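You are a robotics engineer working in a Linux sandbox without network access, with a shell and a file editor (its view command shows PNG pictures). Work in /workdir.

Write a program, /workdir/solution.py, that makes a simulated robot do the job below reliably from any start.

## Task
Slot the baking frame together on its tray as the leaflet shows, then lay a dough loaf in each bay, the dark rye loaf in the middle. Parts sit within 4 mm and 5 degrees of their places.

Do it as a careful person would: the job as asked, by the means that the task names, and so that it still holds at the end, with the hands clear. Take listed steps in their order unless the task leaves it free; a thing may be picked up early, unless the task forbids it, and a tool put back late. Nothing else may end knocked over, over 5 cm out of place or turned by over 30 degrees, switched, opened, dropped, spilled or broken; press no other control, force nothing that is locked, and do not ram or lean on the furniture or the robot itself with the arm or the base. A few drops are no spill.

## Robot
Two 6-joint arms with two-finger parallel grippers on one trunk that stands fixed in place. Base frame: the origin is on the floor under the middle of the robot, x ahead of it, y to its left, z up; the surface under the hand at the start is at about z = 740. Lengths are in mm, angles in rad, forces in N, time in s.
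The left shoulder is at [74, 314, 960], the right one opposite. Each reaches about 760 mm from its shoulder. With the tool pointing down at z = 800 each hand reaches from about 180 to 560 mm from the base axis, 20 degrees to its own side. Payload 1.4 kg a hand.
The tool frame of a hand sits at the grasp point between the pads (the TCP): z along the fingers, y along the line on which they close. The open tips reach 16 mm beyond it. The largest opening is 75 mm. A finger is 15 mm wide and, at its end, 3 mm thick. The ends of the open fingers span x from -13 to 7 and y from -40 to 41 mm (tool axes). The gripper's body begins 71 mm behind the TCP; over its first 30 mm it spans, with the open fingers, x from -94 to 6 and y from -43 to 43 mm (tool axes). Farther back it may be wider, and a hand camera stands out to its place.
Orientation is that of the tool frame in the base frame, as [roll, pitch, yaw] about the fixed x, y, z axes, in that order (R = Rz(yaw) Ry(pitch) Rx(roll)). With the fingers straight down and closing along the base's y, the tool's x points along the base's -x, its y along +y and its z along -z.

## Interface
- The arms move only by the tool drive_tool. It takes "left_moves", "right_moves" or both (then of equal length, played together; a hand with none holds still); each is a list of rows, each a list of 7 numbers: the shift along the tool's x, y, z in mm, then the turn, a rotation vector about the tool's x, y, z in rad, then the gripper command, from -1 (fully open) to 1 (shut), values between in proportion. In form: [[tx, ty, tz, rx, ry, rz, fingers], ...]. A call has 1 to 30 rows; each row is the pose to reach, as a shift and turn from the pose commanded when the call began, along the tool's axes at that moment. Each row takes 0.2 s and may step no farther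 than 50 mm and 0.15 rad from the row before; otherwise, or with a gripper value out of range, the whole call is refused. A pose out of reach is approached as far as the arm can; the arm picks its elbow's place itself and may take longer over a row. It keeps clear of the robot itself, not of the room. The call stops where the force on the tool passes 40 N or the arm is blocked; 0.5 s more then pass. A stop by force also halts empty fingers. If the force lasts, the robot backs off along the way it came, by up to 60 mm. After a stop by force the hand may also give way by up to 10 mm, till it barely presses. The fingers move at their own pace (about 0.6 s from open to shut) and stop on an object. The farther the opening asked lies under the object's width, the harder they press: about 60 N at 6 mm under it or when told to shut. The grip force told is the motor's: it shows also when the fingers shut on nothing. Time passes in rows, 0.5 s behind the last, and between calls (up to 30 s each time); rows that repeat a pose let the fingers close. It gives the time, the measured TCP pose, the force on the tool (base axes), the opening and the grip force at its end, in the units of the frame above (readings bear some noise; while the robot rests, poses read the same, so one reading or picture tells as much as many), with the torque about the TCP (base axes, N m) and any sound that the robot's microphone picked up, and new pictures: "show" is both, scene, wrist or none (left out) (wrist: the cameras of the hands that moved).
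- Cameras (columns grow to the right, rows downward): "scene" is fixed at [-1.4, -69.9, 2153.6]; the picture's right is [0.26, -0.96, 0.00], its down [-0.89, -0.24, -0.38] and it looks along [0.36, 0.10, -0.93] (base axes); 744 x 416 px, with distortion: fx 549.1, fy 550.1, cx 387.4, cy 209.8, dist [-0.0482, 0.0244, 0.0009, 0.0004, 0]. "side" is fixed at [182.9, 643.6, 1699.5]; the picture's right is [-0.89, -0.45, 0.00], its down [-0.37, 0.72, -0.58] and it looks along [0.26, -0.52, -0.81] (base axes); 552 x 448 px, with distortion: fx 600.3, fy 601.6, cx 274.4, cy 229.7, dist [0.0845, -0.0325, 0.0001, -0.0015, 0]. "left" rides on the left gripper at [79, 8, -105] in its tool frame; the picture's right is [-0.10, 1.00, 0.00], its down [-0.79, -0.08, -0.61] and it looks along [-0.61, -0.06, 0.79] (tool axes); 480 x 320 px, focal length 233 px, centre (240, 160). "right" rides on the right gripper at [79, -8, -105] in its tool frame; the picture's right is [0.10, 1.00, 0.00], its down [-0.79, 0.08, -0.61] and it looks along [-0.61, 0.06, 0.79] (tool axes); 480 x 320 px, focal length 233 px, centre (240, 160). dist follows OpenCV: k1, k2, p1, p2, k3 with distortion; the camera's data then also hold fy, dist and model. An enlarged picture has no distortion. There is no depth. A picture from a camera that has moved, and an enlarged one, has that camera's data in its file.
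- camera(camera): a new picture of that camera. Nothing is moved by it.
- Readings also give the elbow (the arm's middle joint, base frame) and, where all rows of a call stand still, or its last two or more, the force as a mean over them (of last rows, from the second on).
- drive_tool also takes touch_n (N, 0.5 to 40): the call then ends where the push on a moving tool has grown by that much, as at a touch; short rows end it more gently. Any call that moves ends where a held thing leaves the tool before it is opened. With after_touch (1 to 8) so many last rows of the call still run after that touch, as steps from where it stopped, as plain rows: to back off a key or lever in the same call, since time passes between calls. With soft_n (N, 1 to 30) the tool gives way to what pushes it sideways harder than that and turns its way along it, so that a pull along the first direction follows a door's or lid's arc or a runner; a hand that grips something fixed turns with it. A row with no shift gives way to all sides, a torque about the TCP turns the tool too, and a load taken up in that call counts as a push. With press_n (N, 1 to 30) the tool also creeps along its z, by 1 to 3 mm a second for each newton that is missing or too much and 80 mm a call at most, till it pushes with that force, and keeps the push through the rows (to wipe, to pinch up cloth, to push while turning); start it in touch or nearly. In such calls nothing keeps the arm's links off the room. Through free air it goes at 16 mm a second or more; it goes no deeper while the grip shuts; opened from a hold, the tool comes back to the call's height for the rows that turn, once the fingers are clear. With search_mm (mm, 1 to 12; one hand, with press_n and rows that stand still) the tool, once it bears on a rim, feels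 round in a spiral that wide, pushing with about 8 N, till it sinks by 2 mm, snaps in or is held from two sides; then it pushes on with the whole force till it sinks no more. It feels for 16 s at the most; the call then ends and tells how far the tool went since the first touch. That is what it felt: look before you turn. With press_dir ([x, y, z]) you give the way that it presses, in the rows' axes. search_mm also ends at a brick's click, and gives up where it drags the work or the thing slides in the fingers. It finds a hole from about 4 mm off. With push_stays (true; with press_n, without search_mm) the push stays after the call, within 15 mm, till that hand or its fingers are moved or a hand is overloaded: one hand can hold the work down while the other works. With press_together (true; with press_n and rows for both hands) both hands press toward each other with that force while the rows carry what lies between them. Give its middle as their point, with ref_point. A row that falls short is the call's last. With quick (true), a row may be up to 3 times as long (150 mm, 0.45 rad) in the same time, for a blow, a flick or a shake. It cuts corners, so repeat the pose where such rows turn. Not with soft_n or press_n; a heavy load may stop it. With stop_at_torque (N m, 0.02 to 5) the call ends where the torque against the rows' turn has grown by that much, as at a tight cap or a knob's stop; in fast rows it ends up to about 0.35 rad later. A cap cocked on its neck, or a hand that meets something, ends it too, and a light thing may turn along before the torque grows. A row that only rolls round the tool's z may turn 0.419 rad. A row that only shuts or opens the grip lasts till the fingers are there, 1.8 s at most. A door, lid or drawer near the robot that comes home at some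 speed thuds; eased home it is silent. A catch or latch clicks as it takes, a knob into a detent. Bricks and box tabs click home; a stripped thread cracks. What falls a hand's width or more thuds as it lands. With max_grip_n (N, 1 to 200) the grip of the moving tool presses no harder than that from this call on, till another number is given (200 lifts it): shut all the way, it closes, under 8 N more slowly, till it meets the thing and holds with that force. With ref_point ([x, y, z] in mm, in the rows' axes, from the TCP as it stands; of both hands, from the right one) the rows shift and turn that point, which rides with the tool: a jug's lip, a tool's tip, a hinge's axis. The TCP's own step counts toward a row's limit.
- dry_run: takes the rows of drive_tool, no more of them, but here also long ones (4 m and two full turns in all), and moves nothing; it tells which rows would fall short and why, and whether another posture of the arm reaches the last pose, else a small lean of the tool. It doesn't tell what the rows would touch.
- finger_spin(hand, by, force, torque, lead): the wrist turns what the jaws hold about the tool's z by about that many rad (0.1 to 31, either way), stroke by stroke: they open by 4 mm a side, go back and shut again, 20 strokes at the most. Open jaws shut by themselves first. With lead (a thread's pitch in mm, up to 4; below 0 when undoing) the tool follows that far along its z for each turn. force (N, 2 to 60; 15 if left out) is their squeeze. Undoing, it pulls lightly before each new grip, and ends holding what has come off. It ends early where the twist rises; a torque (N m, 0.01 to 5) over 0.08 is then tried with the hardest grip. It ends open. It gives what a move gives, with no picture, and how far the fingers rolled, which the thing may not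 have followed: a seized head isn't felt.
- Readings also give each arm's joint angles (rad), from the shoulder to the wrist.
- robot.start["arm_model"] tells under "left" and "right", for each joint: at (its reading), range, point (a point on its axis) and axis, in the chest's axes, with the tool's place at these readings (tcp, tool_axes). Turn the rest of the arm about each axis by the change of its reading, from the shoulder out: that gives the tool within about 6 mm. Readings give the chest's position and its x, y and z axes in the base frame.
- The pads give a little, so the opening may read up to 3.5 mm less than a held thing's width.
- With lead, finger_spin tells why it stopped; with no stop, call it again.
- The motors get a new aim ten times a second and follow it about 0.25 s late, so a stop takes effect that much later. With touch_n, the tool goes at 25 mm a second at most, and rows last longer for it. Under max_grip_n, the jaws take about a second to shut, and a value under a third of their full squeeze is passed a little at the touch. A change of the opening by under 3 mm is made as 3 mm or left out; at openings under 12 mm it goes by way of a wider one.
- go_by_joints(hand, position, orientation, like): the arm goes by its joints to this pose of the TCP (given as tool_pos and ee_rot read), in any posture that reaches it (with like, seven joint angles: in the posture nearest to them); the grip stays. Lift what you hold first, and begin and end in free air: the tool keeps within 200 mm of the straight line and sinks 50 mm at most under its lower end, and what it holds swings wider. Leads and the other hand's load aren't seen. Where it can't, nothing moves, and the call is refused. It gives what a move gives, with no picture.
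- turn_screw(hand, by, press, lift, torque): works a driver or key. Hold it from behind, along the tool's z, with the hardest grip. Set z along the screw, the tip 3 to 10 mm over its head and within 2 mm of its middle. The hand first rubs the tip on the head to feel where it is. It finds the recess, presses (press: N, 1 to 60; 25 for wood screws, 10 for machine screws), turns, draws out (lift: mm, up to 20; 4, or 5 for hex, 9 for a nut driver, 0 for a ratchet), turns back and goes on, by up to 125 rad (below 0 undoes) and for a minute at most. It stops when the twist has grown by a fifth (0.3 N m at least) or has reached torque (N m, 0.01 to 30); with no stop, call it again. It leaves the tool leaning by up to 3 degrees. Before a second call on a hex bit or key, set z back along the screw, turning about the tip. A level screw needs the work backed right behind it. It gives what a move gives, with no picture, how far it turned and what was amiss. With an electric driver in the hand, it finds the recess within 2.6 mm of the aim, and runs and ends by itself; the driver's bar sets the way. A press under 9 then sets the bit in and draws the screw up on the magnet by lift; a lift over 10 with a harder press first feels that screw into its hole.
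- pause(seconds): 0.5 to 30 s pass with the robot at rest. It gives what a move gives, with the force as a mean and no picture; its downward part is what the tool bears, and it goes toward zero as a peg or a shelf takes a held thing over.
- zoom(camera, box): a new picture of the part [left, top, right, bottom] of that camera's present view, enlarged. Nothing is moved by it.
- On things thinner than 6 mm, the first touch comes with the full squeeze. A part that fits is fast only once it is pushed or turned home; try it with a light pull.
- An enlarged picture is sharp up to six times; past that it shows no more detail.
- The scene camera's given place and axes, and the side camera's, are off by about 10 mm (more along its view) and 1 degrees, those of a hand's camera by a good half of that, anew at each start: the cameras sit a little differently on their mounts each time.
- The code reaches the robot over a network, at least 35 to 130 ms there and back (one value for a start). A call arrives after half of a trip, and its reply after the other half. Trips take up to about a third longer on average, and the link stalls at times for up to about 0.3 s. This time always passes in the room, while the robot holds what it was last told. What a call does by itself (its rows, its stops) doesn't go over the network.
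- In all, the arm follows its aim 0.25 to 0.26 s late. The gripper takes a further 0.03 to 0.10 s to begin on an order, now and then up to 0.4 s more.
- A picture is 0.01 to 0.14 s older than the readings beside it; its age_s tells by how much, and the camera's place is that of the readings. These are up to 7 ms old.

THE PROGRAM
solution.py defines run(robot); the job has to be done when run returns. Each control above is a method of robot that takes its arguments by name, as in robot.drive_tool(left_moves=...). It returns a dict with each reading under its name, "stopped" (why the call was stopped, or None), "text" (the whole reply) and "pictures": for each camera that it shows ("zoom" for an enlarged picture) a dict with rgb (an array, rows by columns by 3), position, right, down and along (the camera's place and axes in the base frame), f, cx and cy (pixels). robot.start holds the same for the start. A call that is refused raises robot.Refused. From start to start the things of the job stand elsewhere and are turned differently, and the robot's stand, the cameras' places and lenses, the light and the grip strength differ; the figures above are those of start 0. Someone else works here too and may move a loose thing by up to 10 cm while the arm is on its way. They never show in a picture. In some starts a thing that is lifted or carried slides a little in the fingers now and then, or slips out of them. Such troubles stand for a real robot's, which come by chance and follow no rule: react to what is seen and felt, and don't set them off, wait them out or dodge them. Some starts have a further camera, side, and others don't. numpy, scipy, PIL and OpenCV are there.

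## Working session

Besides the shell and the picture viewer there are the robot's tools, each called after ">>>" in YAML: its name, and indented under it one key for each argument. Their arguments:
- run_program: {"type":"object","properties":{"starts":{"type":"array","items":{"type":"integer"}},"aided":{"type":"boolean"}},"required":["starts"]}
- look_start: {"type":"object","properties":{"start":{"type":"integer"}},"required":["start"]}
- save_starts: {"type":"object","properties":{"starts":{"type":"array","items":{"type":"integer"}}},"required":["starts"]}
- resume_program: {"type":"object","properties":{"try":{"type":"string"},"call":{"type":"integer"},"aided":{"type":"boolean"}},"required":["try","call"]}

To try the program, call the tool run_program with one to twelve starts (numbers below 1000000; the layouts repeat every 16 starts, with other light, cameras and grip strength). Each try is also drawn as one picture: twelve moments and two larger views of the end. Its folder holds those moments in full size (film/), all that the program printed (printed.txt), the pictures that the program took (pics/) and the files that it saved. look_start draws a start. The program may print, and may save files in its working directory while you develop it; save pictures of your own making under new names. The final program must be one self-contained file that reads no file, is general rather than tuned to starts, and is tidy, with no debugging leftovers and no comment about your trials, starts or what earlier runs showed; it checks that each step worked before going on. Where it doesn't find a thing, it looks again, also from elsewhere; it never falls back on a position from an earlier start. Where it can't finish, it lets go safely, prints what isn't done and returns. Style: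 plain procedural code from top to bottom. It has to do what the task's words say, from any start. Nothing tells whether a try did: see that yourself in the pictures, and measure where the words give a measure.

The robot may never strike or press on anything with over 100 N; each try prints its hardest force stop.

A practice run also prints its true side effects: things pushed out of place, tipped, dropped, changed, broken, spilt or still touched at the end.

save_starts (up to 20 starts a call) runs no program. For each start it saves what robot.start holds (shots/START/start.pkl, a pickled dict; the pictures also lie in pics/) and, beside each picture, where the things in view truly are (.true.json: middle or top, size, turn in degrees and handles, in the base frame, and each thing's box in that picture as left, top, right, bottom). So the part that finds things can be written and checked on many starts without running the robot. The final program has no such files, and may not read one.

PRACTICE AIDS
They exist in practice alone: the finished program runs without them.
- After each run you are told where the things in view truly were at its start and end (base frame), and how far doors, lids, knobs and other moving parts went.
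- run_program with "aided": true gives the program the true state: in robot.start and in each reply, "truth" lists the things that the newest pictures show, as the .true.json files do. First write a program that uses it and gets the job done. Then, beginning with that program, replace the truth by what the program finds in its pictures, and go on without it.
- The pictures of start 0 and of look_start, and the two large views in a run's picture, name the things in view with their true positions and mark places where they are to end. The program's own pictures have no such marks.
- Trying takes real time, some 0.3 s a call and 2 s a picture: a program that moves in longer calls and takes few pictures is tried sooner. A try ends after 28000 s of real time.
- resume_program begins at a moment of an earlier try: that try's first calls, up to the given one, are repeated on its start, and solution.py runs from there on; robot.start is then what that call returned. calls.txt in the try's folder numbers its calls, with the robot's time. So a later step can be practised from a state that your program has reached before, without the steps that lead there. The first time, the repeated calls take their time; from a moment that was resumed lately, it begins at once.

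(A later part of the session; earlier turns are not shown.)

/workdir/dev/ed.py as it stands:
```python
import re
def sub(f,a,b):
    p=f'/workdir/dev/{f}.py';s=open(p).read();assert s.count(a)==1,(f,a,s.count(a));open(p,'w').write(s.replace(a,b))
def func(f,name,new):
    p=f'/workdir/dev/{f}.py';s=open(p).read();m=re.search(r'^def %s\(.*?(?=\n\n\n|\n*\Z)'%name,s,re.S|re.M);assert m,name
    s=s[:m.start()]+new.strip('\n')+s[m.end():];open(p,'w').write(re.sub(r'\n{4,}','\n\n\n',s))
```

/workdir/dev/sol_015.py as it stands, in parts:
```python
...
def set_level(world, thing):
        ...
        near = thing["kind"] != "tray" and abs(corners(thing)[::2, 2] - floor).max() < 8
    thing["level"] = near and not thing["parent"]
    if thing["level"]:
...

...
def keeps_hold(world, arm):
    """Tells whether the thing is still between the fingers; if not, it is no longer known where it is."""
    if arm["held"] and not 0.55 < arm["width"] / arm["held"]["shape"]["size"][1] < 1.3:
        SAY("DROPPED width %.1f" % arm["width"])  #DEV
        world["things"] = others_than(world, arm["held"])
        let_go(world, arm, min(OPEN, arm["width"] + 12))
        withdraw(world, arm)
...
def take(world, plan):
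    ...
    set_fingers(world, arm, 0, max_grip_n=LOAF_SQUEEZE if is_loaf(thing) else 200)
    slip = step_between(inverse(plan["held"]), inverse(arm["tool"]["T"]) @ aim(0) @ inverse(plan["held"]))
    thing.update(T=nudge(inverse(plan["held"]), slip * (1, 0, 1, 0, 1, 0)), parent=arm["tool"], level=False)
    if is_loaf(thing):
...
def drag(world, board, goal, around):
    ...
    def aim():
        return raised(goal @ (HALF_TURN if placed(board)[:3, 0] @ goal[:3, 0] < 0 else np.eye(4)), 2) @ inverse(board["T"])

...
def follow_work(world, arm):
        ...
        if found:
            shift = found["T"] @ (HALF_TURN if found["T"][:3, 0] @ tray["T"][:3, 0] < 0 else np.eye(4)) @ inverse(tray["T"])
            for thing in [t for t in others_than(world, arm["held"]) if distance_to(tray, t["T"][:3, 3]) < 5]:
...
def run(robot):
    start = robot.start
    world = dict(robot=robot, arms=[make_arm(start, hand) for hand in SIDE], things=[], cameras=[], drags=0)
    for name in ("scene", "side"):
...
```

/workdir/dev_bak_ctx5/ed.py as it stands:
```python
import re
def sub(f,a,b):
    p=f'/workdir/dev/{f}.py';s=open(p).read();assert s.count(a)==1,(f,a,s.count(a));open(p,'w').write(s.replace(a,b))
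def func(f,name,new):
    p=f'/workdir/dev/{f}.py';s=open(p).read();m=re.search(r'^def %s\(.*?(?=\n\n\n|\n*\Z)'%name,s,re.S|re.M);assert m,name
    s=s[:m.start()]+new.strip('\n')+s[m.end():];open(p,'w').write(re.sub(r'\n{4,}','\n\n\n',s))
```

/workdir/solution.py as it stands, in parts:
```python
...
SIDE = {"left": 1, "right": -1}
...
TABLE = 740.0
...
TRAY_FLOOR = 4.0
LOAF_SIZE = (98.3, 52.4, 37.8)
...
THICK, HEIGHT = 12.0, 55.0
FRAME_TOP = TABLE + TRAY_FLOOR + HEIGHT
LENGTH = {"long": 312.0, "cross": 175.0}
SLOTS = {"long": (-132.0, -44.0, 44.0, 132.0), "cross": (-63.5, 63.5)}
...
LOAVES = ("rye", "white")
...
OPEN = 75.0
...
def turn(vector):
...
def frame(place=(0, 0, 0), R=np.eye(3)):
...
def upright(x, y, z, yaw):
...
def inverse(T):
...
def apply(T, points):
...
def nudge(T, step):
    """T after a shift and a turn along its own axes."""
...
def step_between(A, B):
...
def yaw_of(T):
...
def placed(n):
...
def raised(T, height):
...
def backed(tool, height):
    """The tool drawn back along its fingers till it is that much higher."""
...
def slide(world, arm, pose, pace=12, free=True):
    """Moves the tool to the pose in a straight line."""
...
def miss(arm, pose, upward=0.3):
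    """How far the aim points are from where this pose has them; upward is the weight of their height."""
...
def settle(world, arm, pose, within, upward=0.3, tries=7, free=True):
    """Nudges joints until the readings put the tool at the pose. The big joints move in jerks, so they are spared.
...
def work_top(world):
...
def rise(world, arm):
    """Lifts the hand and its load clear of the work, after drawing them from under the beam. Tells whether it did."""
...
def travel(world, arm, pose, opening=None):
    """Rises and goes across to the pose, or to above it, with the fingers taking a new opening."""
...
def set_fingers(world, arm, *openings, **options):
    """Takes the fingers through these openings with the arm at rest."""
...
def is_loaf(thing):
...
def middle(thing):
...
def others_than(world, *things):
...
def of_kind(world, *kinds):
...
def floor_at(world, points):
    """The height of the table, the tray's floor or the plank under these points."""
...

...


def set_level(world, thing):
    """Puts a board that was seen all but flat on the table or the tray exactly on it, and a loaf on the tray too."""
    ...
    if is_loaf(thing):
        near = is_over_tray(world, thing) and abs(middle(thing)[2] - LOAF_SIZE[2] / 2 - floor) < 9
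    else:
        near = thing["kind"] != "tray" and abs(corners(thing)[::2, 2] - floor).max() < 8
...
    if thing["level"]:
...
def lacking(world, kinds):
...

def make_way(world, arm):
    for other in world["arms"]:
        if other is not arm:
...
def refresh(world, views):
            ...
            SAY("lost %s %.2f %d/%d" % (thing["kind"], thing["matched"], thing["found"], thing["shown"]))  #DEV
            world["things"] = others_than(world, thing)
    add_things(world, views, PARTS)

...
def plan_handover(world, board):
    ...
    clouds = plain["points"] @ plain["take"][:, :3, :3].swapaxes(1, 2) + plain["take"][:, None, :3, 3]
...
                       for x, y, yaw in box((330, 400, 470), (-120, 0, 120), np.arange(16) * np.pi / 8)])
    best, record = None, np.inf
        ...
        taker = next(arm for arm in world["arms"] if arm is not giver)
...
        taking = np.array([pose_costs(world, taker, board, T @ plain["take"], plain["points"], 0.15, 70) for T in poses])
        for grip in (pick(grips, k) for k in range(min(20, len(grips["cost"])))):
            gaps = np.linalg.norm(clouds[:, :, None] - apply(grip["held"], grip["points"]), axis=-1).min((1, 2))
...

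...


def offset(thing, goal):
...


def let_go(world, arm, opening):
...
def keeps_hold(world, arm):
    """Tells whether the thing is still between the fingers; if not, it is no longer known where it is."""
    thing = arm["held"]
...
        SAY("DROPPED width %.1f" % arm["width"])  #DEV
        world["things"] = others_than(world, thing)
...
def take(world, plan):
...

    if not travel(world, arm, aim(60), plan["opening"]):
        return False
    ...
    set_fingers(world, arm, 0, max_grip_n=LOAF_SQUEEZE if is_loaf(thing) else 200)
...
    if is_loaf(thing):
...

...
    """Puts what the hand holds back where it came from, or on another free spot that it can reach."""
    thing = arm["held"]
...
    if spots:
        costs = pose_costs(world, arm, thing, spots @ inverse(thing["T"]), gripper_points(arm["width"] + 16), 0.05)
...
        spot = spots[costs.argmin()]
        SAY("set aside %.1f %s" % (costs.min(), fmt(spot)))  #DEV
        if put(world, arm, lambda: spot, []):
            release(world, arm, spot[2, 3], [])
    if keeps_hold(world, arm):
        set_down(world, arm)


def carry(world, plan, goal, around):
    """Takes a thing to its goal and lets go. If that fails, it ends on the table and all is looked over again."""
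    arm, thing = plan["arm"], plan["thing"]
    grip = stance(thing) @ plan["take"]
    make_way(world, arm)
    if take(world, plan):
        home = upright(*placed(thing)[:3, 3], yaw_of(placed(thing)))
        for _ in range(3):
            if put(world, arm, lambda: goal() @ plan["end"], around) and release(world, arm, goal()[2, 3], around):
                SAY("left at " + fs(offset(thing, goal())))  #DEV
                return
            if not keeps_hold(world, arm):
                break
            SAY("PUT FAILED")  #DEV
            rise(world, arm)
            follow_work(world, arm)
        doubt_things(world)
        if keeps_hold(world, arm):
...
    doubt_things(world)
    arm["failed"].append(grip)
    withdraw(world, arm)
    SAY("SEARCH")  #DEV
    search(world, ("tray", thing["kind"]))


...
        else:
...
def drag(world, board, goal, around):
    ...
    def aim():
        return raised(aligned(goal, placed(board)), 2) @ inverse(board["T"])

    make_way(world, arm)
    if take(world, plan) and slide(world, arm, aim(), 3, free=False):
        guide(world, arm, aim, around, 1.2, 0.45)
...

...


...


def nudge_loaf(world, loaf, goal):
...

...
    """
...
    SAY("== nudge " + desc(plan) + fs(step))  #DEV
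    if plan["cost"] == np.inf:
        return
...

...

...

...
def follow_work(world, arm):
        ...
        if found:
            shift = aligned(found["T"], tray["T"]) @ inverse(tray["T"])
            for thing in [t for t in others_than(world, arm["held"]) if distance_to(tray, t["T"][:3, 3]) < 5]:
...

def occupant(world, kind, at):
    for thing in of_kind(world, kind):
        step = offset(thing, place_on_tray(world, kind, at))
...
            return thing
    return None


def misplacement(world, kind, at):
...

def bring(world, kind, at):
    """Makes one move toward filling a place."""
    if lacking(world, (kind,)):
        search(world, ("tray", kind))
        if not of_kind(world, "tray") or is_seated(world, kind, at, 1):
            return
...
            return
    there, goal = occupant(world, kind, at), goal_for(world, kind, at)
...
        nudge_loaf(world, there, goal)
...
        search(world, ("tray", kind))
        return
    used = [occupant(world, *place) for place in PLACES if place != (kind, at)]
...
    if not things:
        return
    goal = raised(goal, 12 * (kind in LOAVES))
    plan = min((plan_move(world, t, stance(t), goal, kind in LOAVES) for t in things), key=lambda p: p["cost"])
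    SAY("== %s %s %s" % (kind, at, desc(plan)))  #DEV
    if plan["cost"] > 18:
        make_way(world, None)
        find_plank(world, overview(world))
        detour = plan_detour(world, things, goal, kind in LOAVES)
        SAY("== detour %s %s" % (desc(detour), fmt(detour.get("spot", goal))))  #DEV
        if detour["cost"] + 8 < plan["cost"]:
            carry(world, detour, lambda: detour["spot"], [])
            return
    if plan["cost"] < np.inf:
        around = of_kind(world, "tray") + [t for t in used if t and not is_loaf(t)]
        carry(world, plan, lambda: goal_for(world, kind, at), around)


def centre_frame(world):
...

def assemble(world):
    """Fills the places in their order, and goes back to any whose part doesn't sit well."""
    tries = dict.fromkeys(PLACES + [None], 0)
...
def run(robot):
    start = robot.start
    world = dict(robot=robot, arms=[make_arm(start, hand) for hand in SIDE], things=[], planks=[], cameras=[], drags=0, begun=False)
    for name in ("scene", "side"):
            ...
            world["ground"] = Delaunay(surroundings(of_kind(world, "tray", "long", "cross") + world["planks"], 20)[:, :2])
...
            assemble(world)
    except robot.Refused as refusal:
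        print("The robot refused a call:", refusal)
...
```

```bash
cd /workdir && python - <<'E'
exec(open('dev/ed.py').read())
sub('p6','''        taking = np.array([pose_costs(world, taker, board, T @ plain["take"], plain["points"], 0.15, 70) for T in poses])
''','''        poses = aslant[aslant[:, 1, 2] * SIDE[taker["hand"]] > 0.4]
        taking = np.array([pose_costs(world, taker, board, T @ plain["take"], plain["points"], 0.15, 70) for T in poses])
''')
sub('p6','''    poses = np.array([upright(x, y, work_top(world) + 60, yaw) @ frame(R=turn((-face * np.pi / 4, 0, 0)))
                      for x''','''    aslant = np.array([upright(x, y, work_top(world) + 60, yaw) @ frame(R=turn((-face * np.pi / 4, 0, 0)))
                       for x''')
sub('p7','''    if arm["held"] and not 0.55 < arm["width"] / arm["held"]["shape"]["size"][1] < 1.3:
''','''    thing = arm["held"]
    if thing and not 0.55 < arm["width"] / thing["shape"]["size"][abs(thing["T"][1, :3]).argmax()] < 1.3:
''')
sub('p7','''        world["things"] = others_than(world, arm["held"])
        let_go''','''        world["things"] = others_than(world, thing)
        let_go''')
sub('p7','''    make_way(world, arm)
    if not travel(world, arm, aim(60), plan["opening"]):''','''    if not travel(world, arm, aim(60), plan["opening"]):''')
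sub('p7','''    slip = step_between(inverse(plan["held"]), inverse(arm["tool"]["T"]) @ aim(0) @ inverse(plan["held"]))
    thing.update(T=nudge(inverse(plan["held"]), slip * (1, 0, 1, 0, 1, 0)), parent=arm["tool"], level=False)''',
'''    slip = step_between(arm["tool"]["T"], aim(0)) * (1, 0, 1, 0, 1, 0)
    thing.update(T=nudge(np.eye(4), slip) @ inverse(plan["held"]), parent=arm["tool"], level=False)''')
func('p7','set_aside','''
def set_aside(world, arm, homes=()):
    """Puts what the hand holds back where it came from, or on another free spot that it can reach."""
    thing = arm["held"]
    spots = [spot @ end for spot in [*homes, *free_spots(world, thing)] for end in (np.eye(4), HALF_TURN)]
    if spots:
        costs = pose_costs(world, arm, thing, spots @ inverse(thing["T"]), gripper_points(arm["width"] + 16), 0.05)
        costs += [swing_cost(thing, placed(thing), spot) + np.linalg.norm(spot[:3, 3] - middle(thing)) / 200 for spot in spots]
        costs[2 * len(homes):] += 2
        spot = spots[costs.argmin()]
        SAY("set aside %.1f %s" % (costs.min(), fmt(spot)))  #DEV
        if put(world, arm, lambda: spot, []):
            release(world, arm, spot[2, 3], [])
    if keeps_hold(world, arm):
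        set_down(world, arm)
''')
func('p7','carry','''
def carry(world, plan, goal, around):
    """Takes a thing to its goal and lets go. If that fails, it ends on the table and all is looked over again."""
    arm, thing = plan["arm"], plan["thing"]
    grip = stance(thing) @ plan["take"]
    make_way(world, arm)
    if take(world, plan):
        home = upright(*placed(thing)[:3, 3], yaw_of(placed(thing)))
        for _ in range(3):
            if put(world, arm, lambda: goal() @ plan["end"], around) and release(world, arm, goal()[2, 3], around):
                SAY("left at " + fs(offset(thing, goal())))  #DEV
                return
            if not keeps_hold(world, arm):
                break
            SAY("PUT FAILED")  #DEV
            rise(world, arm)
            follow_work(world, arm)
        doubt_things(world)
        if keeps_hold(world, arm):
            set_aside(world, arm, [home])
    doubt_things(world)
    arm["failed"].append(grip)
    withdraw(world, arm)
    SAY("SEARCH")  #DEV
    search(world, ("tray", thing["kind"]))


def stand_up(world, giving, taking, pose):
    """One hand holds a fallen board up at the pose; the other takes it over and sets it down on its edge."""
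    board, giver, taker = giving["thing"], giving["arm"], taking["arm"]
    grip = board["T"] @ giving["take"]
    make_way(world, giver)
    if take(world, giving) and travel(world, giver, pose @ inverse(board["T"])) and keeps_hold(world, giver):
        giver["held"] = dict(board)
        board.update(T=placed(board), parent=None)
        if take(world, taking):
            let_go(world, giver, OPEN)
            slide(world, giver, backed(giver["tool"]["T"], 60), free=False)
            make_way(world, taker)
            if keeps_hold(world, taker):
                set_aside(world, taker)
        else:
            withdraw(world, taker)
            make_way(world, giver)
    if keeps_hold(world, giver):
        world["things"] = others_than(world, board)
        travel(world, giver, grip)
        set_down(world, giver)
    giver["failed"].append(grip)
    withdraw(world, giver)
    SAY("SEARCH")  #DEV
    search(world, ("tray", board["kind"]))
''')
sub('p7','''    if take(world, plan) and slide(world, arm, aim(), 3''','''    make_way(world, arm)
    if take(world, plan) and slide(world, arm, aim(), 3''')
func('p7','nudge_loaf','''
def reach_into_bay(goal, R, point):
    """The tool, turned by R, with its tips as near the point as the bay's boards allow, and its widest opening there."""
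    x, _, z = apply(inverse(goal), point)
    pose = frame(apply(goal, (x, 0, z)) - R @ (-1, 0, 16), R)
    pose = raised(pose, max(0, FRAME_TOP - apply(pose, FINGER_WAIST)[2]))
    outline = np.vstack([np.linspace((6, 0, 16), (6, 0, -24), 20), np.linspace((-8, 0, 16), (-35, 0, -24), 20)])
    x, _, z = apply(inverse(goal) @ pose, outline).T
    x, end = x[z < HEIGHT + 1], SLOTS["cross"][1] - THICK / 2 - 2.5
    shift = np.clip(0, -end - x.min(initial=0), end - x.max(initial=0))
    return frame(shift * goal[:3, 0]) @ pose, LOAF_RELEASE + min(12, 0.4 * (apply(pose, FINGER_WAIST)[2] - FRAME_TOP))


def width_share(along):
    """How wide a loaf is that far from its middle, as a share of its width there."""
    return max(0.1, 1 - (abs(along) / 46.5) ** 2.5) ** 0.4


def nudge_loaf(world, loaf, goal):
    """Reaches into the bay on both sides of a loaf, pinches it lightly and slides it to the bay's middle.

    A loaf that is propped on the frame is taken by its upper half. One that lies to a side is first pinched
    straight at several places, beginning at the end beside which the fingers find most room.
    """
    grips = grips_for(loaf, True)
    ways = ways_to_take(world, loaf, raised(goal, 40), dict(grips, cost=25 * (grips["take"][:, 2, 0] + 0.15) ** 2))
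    plan, step = plan_move(world, loaf, goal, raised(goal, 12), True, ways), offset(loaf, goal)
    SAY("== nudge " + desc(plan) + fs(step))  #DEV
    if plan["cost"] == np.inf:
        return
    arm, R = plan["arm"], (goal @ plan["end"] @ plan["held"])[:3, :3]
    lying = aligned(stance(loaf), goal)

    def station(along):
        return reach_into_bay(goal, R, apply(lying, (along, 0, LOAF_TIPS)))

    def on_loaf(pose):
        return apply(inverse(lying) @ pose, (-1, 0, 16))

    if not loaf["level"]:
        places = [20 * np.sign(lying[2, 0])]
    elif abs(step[1]) + 25 * abs(step[5]) > 3:
        ends = {end: on_loaf(station(38 * end)[0]) for end in (-1, 1)}
        end = min(ends, key=lambda e: abs(ends[e][1]) + width_share(ends[e][0]) * LOAF_SIZE[1] / 2)
        places = [38 * end, 22 * end, -22 * end, 0]
    else:
        places = [0]
    start, opening = station(places[0])
    make_way(world, arm)
    if not travel(world, arm, raised(start, 40), opening):
        return
    look(world, arm)
    slide(world, arm, raised(start, 40), 5)
    settle(world, arm, raised(start, 40), 1.0, 0.6, 4)
    for along in places:
        pose = station(along)[0]
        slide(world, arm, pose, 5, free=False)
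        look(world, arm)
        settle(world, arm, pose, 1.0, 0.6, 4, free=False)
        SAY("nudge miss " + fs(step_between(pose, arm["tool"]["T"])))  #DEV
        if miss(arm, pose, 1) > 6:
            break
        pinch = LOAF_PINCH * width_share(on_loaf(pose)[0]) * loaf["level"]
        set_fingers(world, arm, *LOAF_PATS[:4 * loaf["level"]], pinch, max_grip_n=LOAF_SQUEEZE)
        if along == places[-1]:
            ahead = (arm["tool"]["T"] - pose)[:3, 3] @ goal[:3, 0] + on_loaf(pose)[0]
            pose = reach_into_bay(goal, R, apply(goal, (ahead, 0, LOAF_TIPS)))[0]
            if miss(arm, pose, 1) > 6:
                slide(world, arm, pose, 3, free=False)
            settle(world, arm, pose, 0.8, 0.5, 4, free=False)
            SAY("nudged " + fs(step_between(pose, arm["tool"]["T"])) + " w%.1f" % arm["width"])  #DEV
        set_fingers(world, arm, LOAF_RELEASE)
        set_fingers(world, arm, *LOAF_PATS)
    withdraw(world, arm)
''')
func('p7','offset','''
def aligned(T, other):
    """T or its half turn, whichever points more like the other pose; the parts look the same either way round."""
    return T @ HALF_TURN if T[:3, 0] @ other[:3, 0] < 0 else T


def offset(thing, goal):
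    return step_between(goal, aligned(placed(thing), goal))
''')
sub('p7','raised(goal @ (HALF_TURN if placed(board)[:3, 0] @ goal[:3, 0] < 0 else np.eye(4)), 2)','raised(aligned(goal, placed(board)), 2)')
sub('p7','found["T"] @ (HALF_TURN if found["T"][:3, 0] @ tray["T"][:3, 0] < 0 else np.eye(4)) @','aligned(found["T"], tray["T"]) @')
func('p7','occupant','''
def occupant(world, kind, at):
    for thing in of_kind(world, kind):
        step = offset(thing, place_on_tray(world, kind, at))
        turned = np.linalg.norm(step[5 if is_loaf(thing) else 3:])
        if not thing["parent"] and np.hypot(step[0] / 1.5, step[1]) < 25 and turned < 0.6:
            return thing
    return None
''')
func('p7','bring','''
def bring(world, kind, at):
    """Makes one move toward filling a place."""
    if lacking(world, (kind,)):
        search(world, ("tray", kind))
        if not of_kind(world, "tray") or is_seated(world, kind, at, 1):
            return
    for board in of_kind(world, *LENGTH):
        if abs(board["T"][2, 2]) < 0.55 and (handover := plan_handover(world, board)):
            SAY("== stand up %s %s %s" % (board["kind"], desc(handover[1]), fmt(handover[2])))  #DEV
            stand_up(world, *handover)
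            return
    there, goal = occupant(world, kind, at), goal_for(world, kind, at)
    if there and is_loaf(there) and middle(there)[2] < FRAME_TOP:
        nudge_loaf(world, there, goal)
        there["doubtful"] = True
        search(world, ("tray", kind))
        return
    used = [occupant(world, *place) for place in PLACES if place != (kind, at)]
    things = [t for t in others_than(world, *used) if t["kind"] == kind and stance(t)[2, 2] >= 0.55]
    things = [there] if there else [t for t in things if is_over_tray(world, t)] or things
    if not things:
        return
    goal = raised(goal, 12 * (kind in LOAVES))
    plan = min((plan_move(world, t, stance(t), goal, kind in LOAVES) for t in things), key=lambda p: p["cost"])
    SAY("== %s %s %s" % (kind, at, desc(plan)))  #DEV
    if plan["cost"] > 18:
        make_way(world, None)
        find_plank(world, overview(world))
        detour = plan_detour(world, things, goal, kind in LOAVES)
        SAY("== detour %s %s" % (desc(detour), fmt(detour.get("spot", goal))))  #DEV
        if detour["cost"] + 8 < plan["cost"]:
            carry(world, detour, lambda: detour["spot"], [])
            return
    if plan["cost"] < np.inf:
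        around = of_kind(world, "tray") + [t for t in used if t and not is_loaf(t)]
        carry(world, plan, lambda: goal_for(world, kind, at), around)
''')
sub('p5','def set_level(','''def is_over_tray(world, thing):
    return floor_at(world, middle(thing)) == TABLE + TRAY_FLOOR


def set_level(''')
sub('p5','near = floor == TABLE + TRAY_FLOOR and abs','near = is_over_tray(world, thing) and abs')
sub('p5','thing["level"] = near and not thing["parent"]','thing["level"] = bool(near) and not thing["parent"]')
sub('p7','cameras=[], drags=0)','cameras=[], drags=0, begun=False)')
sub('p7','''            assemble(world)
''','''            world["begun"] = True
            assemble(world)
''')
E
cat dev/build.sh; cat > dev/exp.py <<'E'
# experiment: things are let go on purpose to practise the recoveries
_put=put
def put(world,arm,goal,around):
    t=arm['held'];k=t['kind'];n=DEV.setdefault('cnt',{});
    if around:
        n[k]=n.get(k,0)+1
        rng=np.random.default_rng(int(abs(goal()[0,3])*10))
        if (k,n[k]) in (('long',1),('cross',2),('white',1),('rye',1)):
            pose=goal()@upright(*rng.normal(size=2)*((14,8) if is_loaf(t) else (10,14)),0,rng.normal()*.12)@frame(R=turn((0 if is_loaf(t) else rng.choice([-.25,.25]),0,0)))@inverse(t['T'])
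            travel(world,arm,pose);SAY('LET FALL');set_fingers(world,arm,70);set_fingers(world,arm,0)
            return False
    return _put(world,arm,goal,around)
E
sh dev/build.sh exp; python -c "exec(open('solution.py').read())"
```

```text
cd /workdir; if [ "$1" = final ]; then cat dev/p[0-9].py | grep -v '#DEV' > solution.py; else cat dev/p[0-9].py dev/dbg.py > solution.py; fi; [ "$1" = exp ] && cat dev/exp.py >> solution.py; python -c "import solution" && wc -l solution.py
2068 solution.py
```

>>> run_program:
  starts: [59,10]
  aided: true

```text
start 59: the program crashed; ended at 162 s after 55 calls; force stops 0; side effects: none; picture: runs/020_start59/film.png
truly, at the start (base frame, mm): frame baking tray middle [307.0, -78.0, 748.0], turned -93.0 degrees; long frame side middle [473.0, -95.0, 767.0], turned -81.0 degrees; long frame side middle [543.0, -47.0, 767.0], turned -89.0 degrees; frame cross board middle [304.0, 168.0, 767.0], turned 15.0 degrees; frame cross board middle [365.0, 231.0, 767.0], turned -9.0 degrees; frame cross board middle [341.0, 297.0, 767.0], turned -2.0 degrees; frame cross board middle [279.0, 385.0, 767.0], turned 37.0 degrees; rye dough loaf middle [162.0, -447.0, 759.0], turned 2.0 degrees; white dough loaf middle [309.0, -290.0, 766.0], turned -174.0 degrees; white dough loaf middle [447.0, -437.0, 771.0], turned 55.0 degrees; floured loaf board middle [344.0, -388.0, 746.0], turned -83.0 degrees; baking frame leaflet middle [699.0, 18.0, 873.0], turned -83.0 degrees
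truly, at the end (base frame, mm): frame baking tray middle [307.0, -78.0, 748.0], turned -93.0 degrees; long frame side middle [298.0, -80.0, 750.0], turned -87.0 degrees; long frame side middle [543.0, -47.0, 767.0], turned -89.0 degrees; frame cross board middle [304.0, 168.0, 767.0], turned 15.0 degrees; frame cross board middle [365.0, 231.0, 767.0], turned -9.0 degrees; frame cross board middle [341.0, 297.0, 767.0], turned -2.0 degrees; frame cross board middle [279.0, 385.0, 767.0], turned 37.0 degrees; rye dough loaf middle [162.0, -447.0, 759.0], turned 2.0 degrees; white dough loaf middle [309.0, -290.0, 766.0], turned -174.0 degrees; white dough loaf middle [447.0, -437.0, 771.0], turned 55.0 degrees; floured loaf board middle [344.0, -388.0, 746.0], turned -83.0 degrees
calls 55 real 151
Traceback (most recent call last):
  File "solution.py", line 2055, in run
    try: _run(Spy(robot))
         ~~~~^^^^^^^^^^^^
  File "solution.py", line 1993, in run
    assemble(world)
    ~~~~~~~~^^^^^^^
  File "solution.py", line 1954, in assemble
    bring(world, *place)
    ~~~~~^^^^^^^^^^^^^^^
  File "solution.py", line 1907, in bring
    carry(world, plan, lambda: goal_for(world, kind, at), around)
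    ~~~~~^^^^^^^^^^^^^^^^^^^^^^^^^^^^^^^^^^^^^^^^^^^^^^^^^^^^^^^^
  File "solution.py", line 1674, in carry
    search(world, ("tray", thing["kind"]))
    ~~~~~~^^^^^^^^^^^^^^^^^^^^^^^^^^^^^^^^
  File "solution.py", line 1277, in search
    examine(world, thing)
    ~~~~~~~^^^^^^^^^^^^^^
  File "solution.py", line 1247, in examine
    fit(views, [thing], [thing], world["things"], reaches=(2,)); LOOKED(world, None, views, [thing])  #DEV
                                                                 ~~~~~~^^^^^^^^^^^^^^^^^^^^^^^^^^^^^
  File "solution.py", line 2042, in LOOKED
    DEV['looks'].append(dict(c=DEV['calls'],truth=DEV['truth'],things=[(m['kind'],placed(m),m['parent'] is not None) for m in world['things']],cams=[placed(v['camera']) for v in views],gains=[v['camera']['gains'] for v in views],screens=[np.array(v['screens'],np.float32) for v in views],tool=arm and arm['tool']['T']))
                                                                                                                                                                                                ~~~~~~~~~~~^^^^^^^^^
KeyError: 'gains'

start 10: the program crashed; ended at 160 s after 56 calls; force stops 0; side effects: none; picture: runs/020_start10/film.png
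truly, at the start (base frame, mm): frame baking tray middle [369.0, -30.0, 748.0], turned -88.0 degrees; long frame side middle [499.0, -71.0, 767.0], turned -90.0 degrees; long frame side middle [539.0, -8.0, 767.0], turned -86.0 degrees; frame cross board middle [426.0, 176.0, 767.0], turned -1.0 degrees; frame cross board middle [383.0, 236.0, 767.0], turned -2.0 degrees; frame cross board middle [316.0, 285.0, 767.0], turned 2.0 degrees; frame cross board middle [398.0, 368.0, 767.0], turned 19.0 degrees; rye dough loaf middle [286.0, -309.0, 771.0], turned 141.0 degrees; white dough loaf middle [419.0, -330.0, 771.0], turned 13.0 degrees; white dough loaf middle [482.0, -445.0, 771.0], turned 102.0 degrees; floured loaf board middle [398.0, -379.0, 746.0], turned -88.0 degrees; baking frame leaflet middle [713.0, -117.0, 873.0], turned -103.0 degrees
truly, at the end (base frame, mm): frame baking tray middle [369.0, -30.0, 748.0], turned -88.0 degrees; long frame side middle [395.0, -28.0, 750.0], turned -92.0 degrees; long frame side middle [539.0, -8.0, 767.0], turned -86.0 degrees; frame cross board middle [426.0, 176.0, 767.0], turned -1.0 degrees; frame cross board middle [383.0, 236.0, 767.0], turned -2.0 degrees; frame cross board middle [316.0, 285.0, 767.0], turned 2.0 degrees; frame cross board middle [398.0, 368.0, 767.0], turned 19.0 degrees; rye dough loaf middle [286.0, -309.0, 771.0], turned 141.0 degrees; white dough loaf middle [419.0, -330.0, 771.0], turned 13.0 degrees; white dough loaf middle [482.0, -445.0, 771.0], turned 102.0 degrees; floured loaf board middle [398.0, -379.0, 746.0], turned -88.0 degrees; baking frame leaflet middle [713.0, -117.0, 873.0], turned -103.0 degrees
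calls 56 real 146
Traceback (most recent call last):
  File "solution.py", line 2055, in run
    try: _run(Spy(robot))
         ~~~~^^^^^^^^^^^^
  File "solution.py", line 1993, in run
    assemble(world)
    ~~~~~~~~^^^^^^^
  File "solution.py", line 1954, in assemble
    bring(world, *place)
    ~~~~~^^^^^^^^^^^^^^^
  File "solution.py", line 1907, in bring
    carry(world, plan, lambda: goal_for(world, kind, at), around)
    ~~~~~^^^^^^^^^^^^^^^^^^^^^^^^^^^^^^^^^^^^^^^^^^^^^^^^^^^^^^^^
  File "solution.py", line 1674, in carry
    search(world, ("tray", thing["kind"]))
    ~~~~~~^^^^^^^^^^^^^^^^^^^^^^^^^^^^^^^^
  File "solution.py", line 1277, in search
    examine(world, thing)
    ~~~~~~~^^^^^^^^^^^^^^
  File "solution.py", line 1247, in examine
    fit(views, [thing], [thing], world["things"], reaches=(2,)); LOOKED(world, None, views, [thing])  #DEV
                                                                 ~~~~~~^^^^^^^^^^^^^^^^^^^^^^^^^^^^^
  File "solution.py", line 2042, in LOOKED
    DEV['looks'].append(dict(c=DEV['calls'],truth=DEV['truth'],things=[(m['kind'],placed(m),m['parent'] is not None) for m in world['things']],cams=[placed(v['camera']) for v in views],gains=[v['camera']['gains'] for v in views],screens=[np.array(v['screens'],np.float32) for v in views],tool=arm and arm['tool']['T']))
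                                                                                                                                                                                                ~~~~~~~~~~~^^^^^^^^^
KeyError: 'gains'
```

```bash
cd /workdir; wc -l dev/p*.py dev/dbg.py dev/exp.py; cat dev/build.sh; cat dev/dbg.py; cat dev/exp.py; ls runs
```

```text
   216 dev/p1.py
   245 dev/p2.py
   176 dev/p3.py
   247 dev/p4.py
   394 dev/p5.py
   191 dev/p6.py
   531 dev/p7.py
    56 dev/dbg.py
    12 dev/exp.py
  2068 total
cd /workdir; if [ "$1" = final ]; then cat dev/p[0-9].py | grep -v '#DEV' > solution.py; else cat dev/p[0-9].py dev/dbg.py > solution.py; fi; [ "$1" = exp ] && cat dev/exp.py >> solution.py; python -c "import solution" && wc -l solution.py
import pickle,sys,time
np.set_printoptions(suppress=True,linewidth=200,precision=2)
LAST={}
def DEBUG(views,matches): LAST['v']=views; LAST['m']=matches
def draw(view,matches=None,k=2):
    im=cv2.resize(np.clip(view['image'],0,255).astype(np.uint8)[:,:,::-1],None,fx=k,fy=k,interpolation=cv2.INTER_CUBIC).copy()
    for s,t,c in (matches if matches is not None else LAST['m']):
        if s['view'] is not view: continue
        p=(pixel_rates(s,[])[0]+.5)*k-.5
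        for a,m,cc,o in zip(p,s['miss'],c,s['outline']):
            col=((0,255,0) if o else (255,255,0)) if cc>.2 and abs(m)<1.3 else ((0,0,255) if o else (255,0,255))
            cv2.circle(im,(int(round(a[0]*16)),int(round(a[1]*16))),12,col,-1,cv2.LINE_AA,4)
    return im
def sheet(ims,cols,path,w=None):
    if w: ims=[cv2.resize(i,(w,int(i.shape[0]*w/i.shape[1])),interpolation=cv2.INTER_AREA) for i in ims]
    H=max(i.shape[0] for i in ims);W=max(i.shape[1] for i in ims);rows=(len(ims)+cols-1)//cols
    o=np.zeros((rows*H,cols*W,3),np.uint8)
    for k,i in enumerate(ims): o[k//cols*H:k//cols*H+i.shape[0],k%cols*W:k%cols*W+i.shape[1]]=i if i.ndim==3 else i[...,None]
    cv2.imwrite(path,o)
def fmt(T): return '(%.1f %.1f %.1f) yaw %.2f tilt %.1f %.1f'%(*T[:3,3],yaw_of(T)/DEG,T[2,0]/DEG,T[2,1]/DEG)
def fs(s): return '[%.1f %.1f %.1f | %.2f %.2f %.2f]'%(*s[:3],*(np.array(s[3:])/DEG))
CAND=[]
def desc(p):
    if p['cost']==np.inf: return 'X'
    T=p['take'];e=T[0,0]<0;T=T if e else HALF_TURN@T;a=Rotation.from_matrix(T[:3,:3]@TOOL_DOWN).as_euler('ZXY',degrees=True)
    return '%s%.0f(u%.0f t%.0f%s%s)'%(p['arm']['hand'][0].upper(),p['cost'],-T[0,3],-a[2],' l%.0f'%a[1] if abs(a[1])>1 else '',' s' if abs(a[0])>1 else '')

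DEV=dict(n=0,calls=0,truth=None,t=0,log=None,moves=[],looks=[])
def SAY(t):
    if DEV['log']: DEV['log'].write('c%d %s\n'%(DEV['calls'],t));DEV['log'].flush()
def NOTE(arm,reply):
    DEV['moves'].append(dict(c=DEV['calls'],h=arm['hand'],cmd=arm['command'],q=arm['angles'],w=arm['width'],f=reply[arm['hand']+'_contact_force'],band=arm['band'],sag=arm['sag'],T=arm['tool']['T']))
    for k in reply:
        if 'sound' in k and reply[k]: SAY('SOUND '+str(reply[k]))
def LOOKED(world,arm,views,moved):
    if not DEV['log'] or not views: return
    DEV['n']+=1;sheet([draw(v,k=1) for v in views],3,'l%03d.jpg'%DEV['calls'])
    t='  look '+' '.join('%d/%d'%(v['found'],v['shown']) for v in views)
    if arm: t+=' %s d%s'%(arm['hand'][0],fs(step_between(true_pose(arm,arm['angles']),arm['tool']['T'])))
    t+=''.join(' %s:%.2f'%(m['kind'][0],m['matched']) for m in moved)
    SAY(t)
    DEV['looks'].append(dict(c=DEV['calls'],truth=DEV['truth'],things=[(m['kind'],placed(m),m['parent'] is not None) for m in world['things']],cams=[placed(v['camera']) for v in views],gains=[v['camera']['gains'] for v in views],screens=[np.array(v['screens'],np.float32) for v in views],tool=arm and arm['tool']['T']))
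class Spy:
    def __init__(s,r): s.r=r;s.start=r.start;s.Refused=r.Refused
    def __getattr__(s,n):
        def f(**k):
            DEV['calls']+=1;r=getattr(s.r,n)(**k);DEV['t']=r.get('time_s',DEV['t'])
            if r.get('truth') and (n=='zoom' and k['camera']=='scene'): DEV['truth']=r['truth']
            return r
        return f
if 'run' in globals():
    _run=run
    def run(robot):
        DEV['log']=open('log.txt','w');t=time.time()
        try: _run(Spy(robot))
        finally: pickle.dump((DEV['moves'],DEV['looks']),open('log.pkl','wb'));print('calls',DEV['calls'],'real %.0f'%(time.time()-t))
# experiment: things are let go on purpose to practise the recoveries
_put=put
def put(world,arm,goal,around):
    t=arm['held'];k=t['kind'];n=DEV.setdefault('cnt',{});
    if around:
        n[k]=n.get(k,0)+1
        rng=np.random.default_rng(int(abs(goal()[0,3])*10))
        if (k,n[k]) in (('long',1),('cross',2),('white',1),('rye',1)):
            pose=goal()@upright(*rng.normal(size=2)*((14,8) if is_loaf(t) else (10,14)),0,rng.normal()*.12)@frame(R=turn((0 if is_loaf(t) else rng.choice([-.25,.25]),0,0)))@inverse(t['T'])
            travel(world,arm,pose);SAY('LET FALL');set_fingers(world,arm,70);set_fingers(world,arm,0)
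            return False
    return _put(world,arm,goal,around)
002_start1
003_start0
004_start0
005_start0
007_start0
007_start5
008_start1
008_start11
008_start12
008_start18
008_start25
008_start29
008_start3
008_start31
008_start4
008_start5003
008_start6
008_start8
009_start10
010_start10
011_start1
011_start12
012_start0
012_start11
012_start17
012_start2
012_start28
012_start9
013_start32
013_start34
013_start41
013_start44
014_start41
014_start44
014_start50
015_start33
015_start34
015_start38
015_start41
015_start43
015_start44
016_start43
017_start43
018_start57
018_start59
018_start60
018_start66
019_start43
020_start10
020_start59
```

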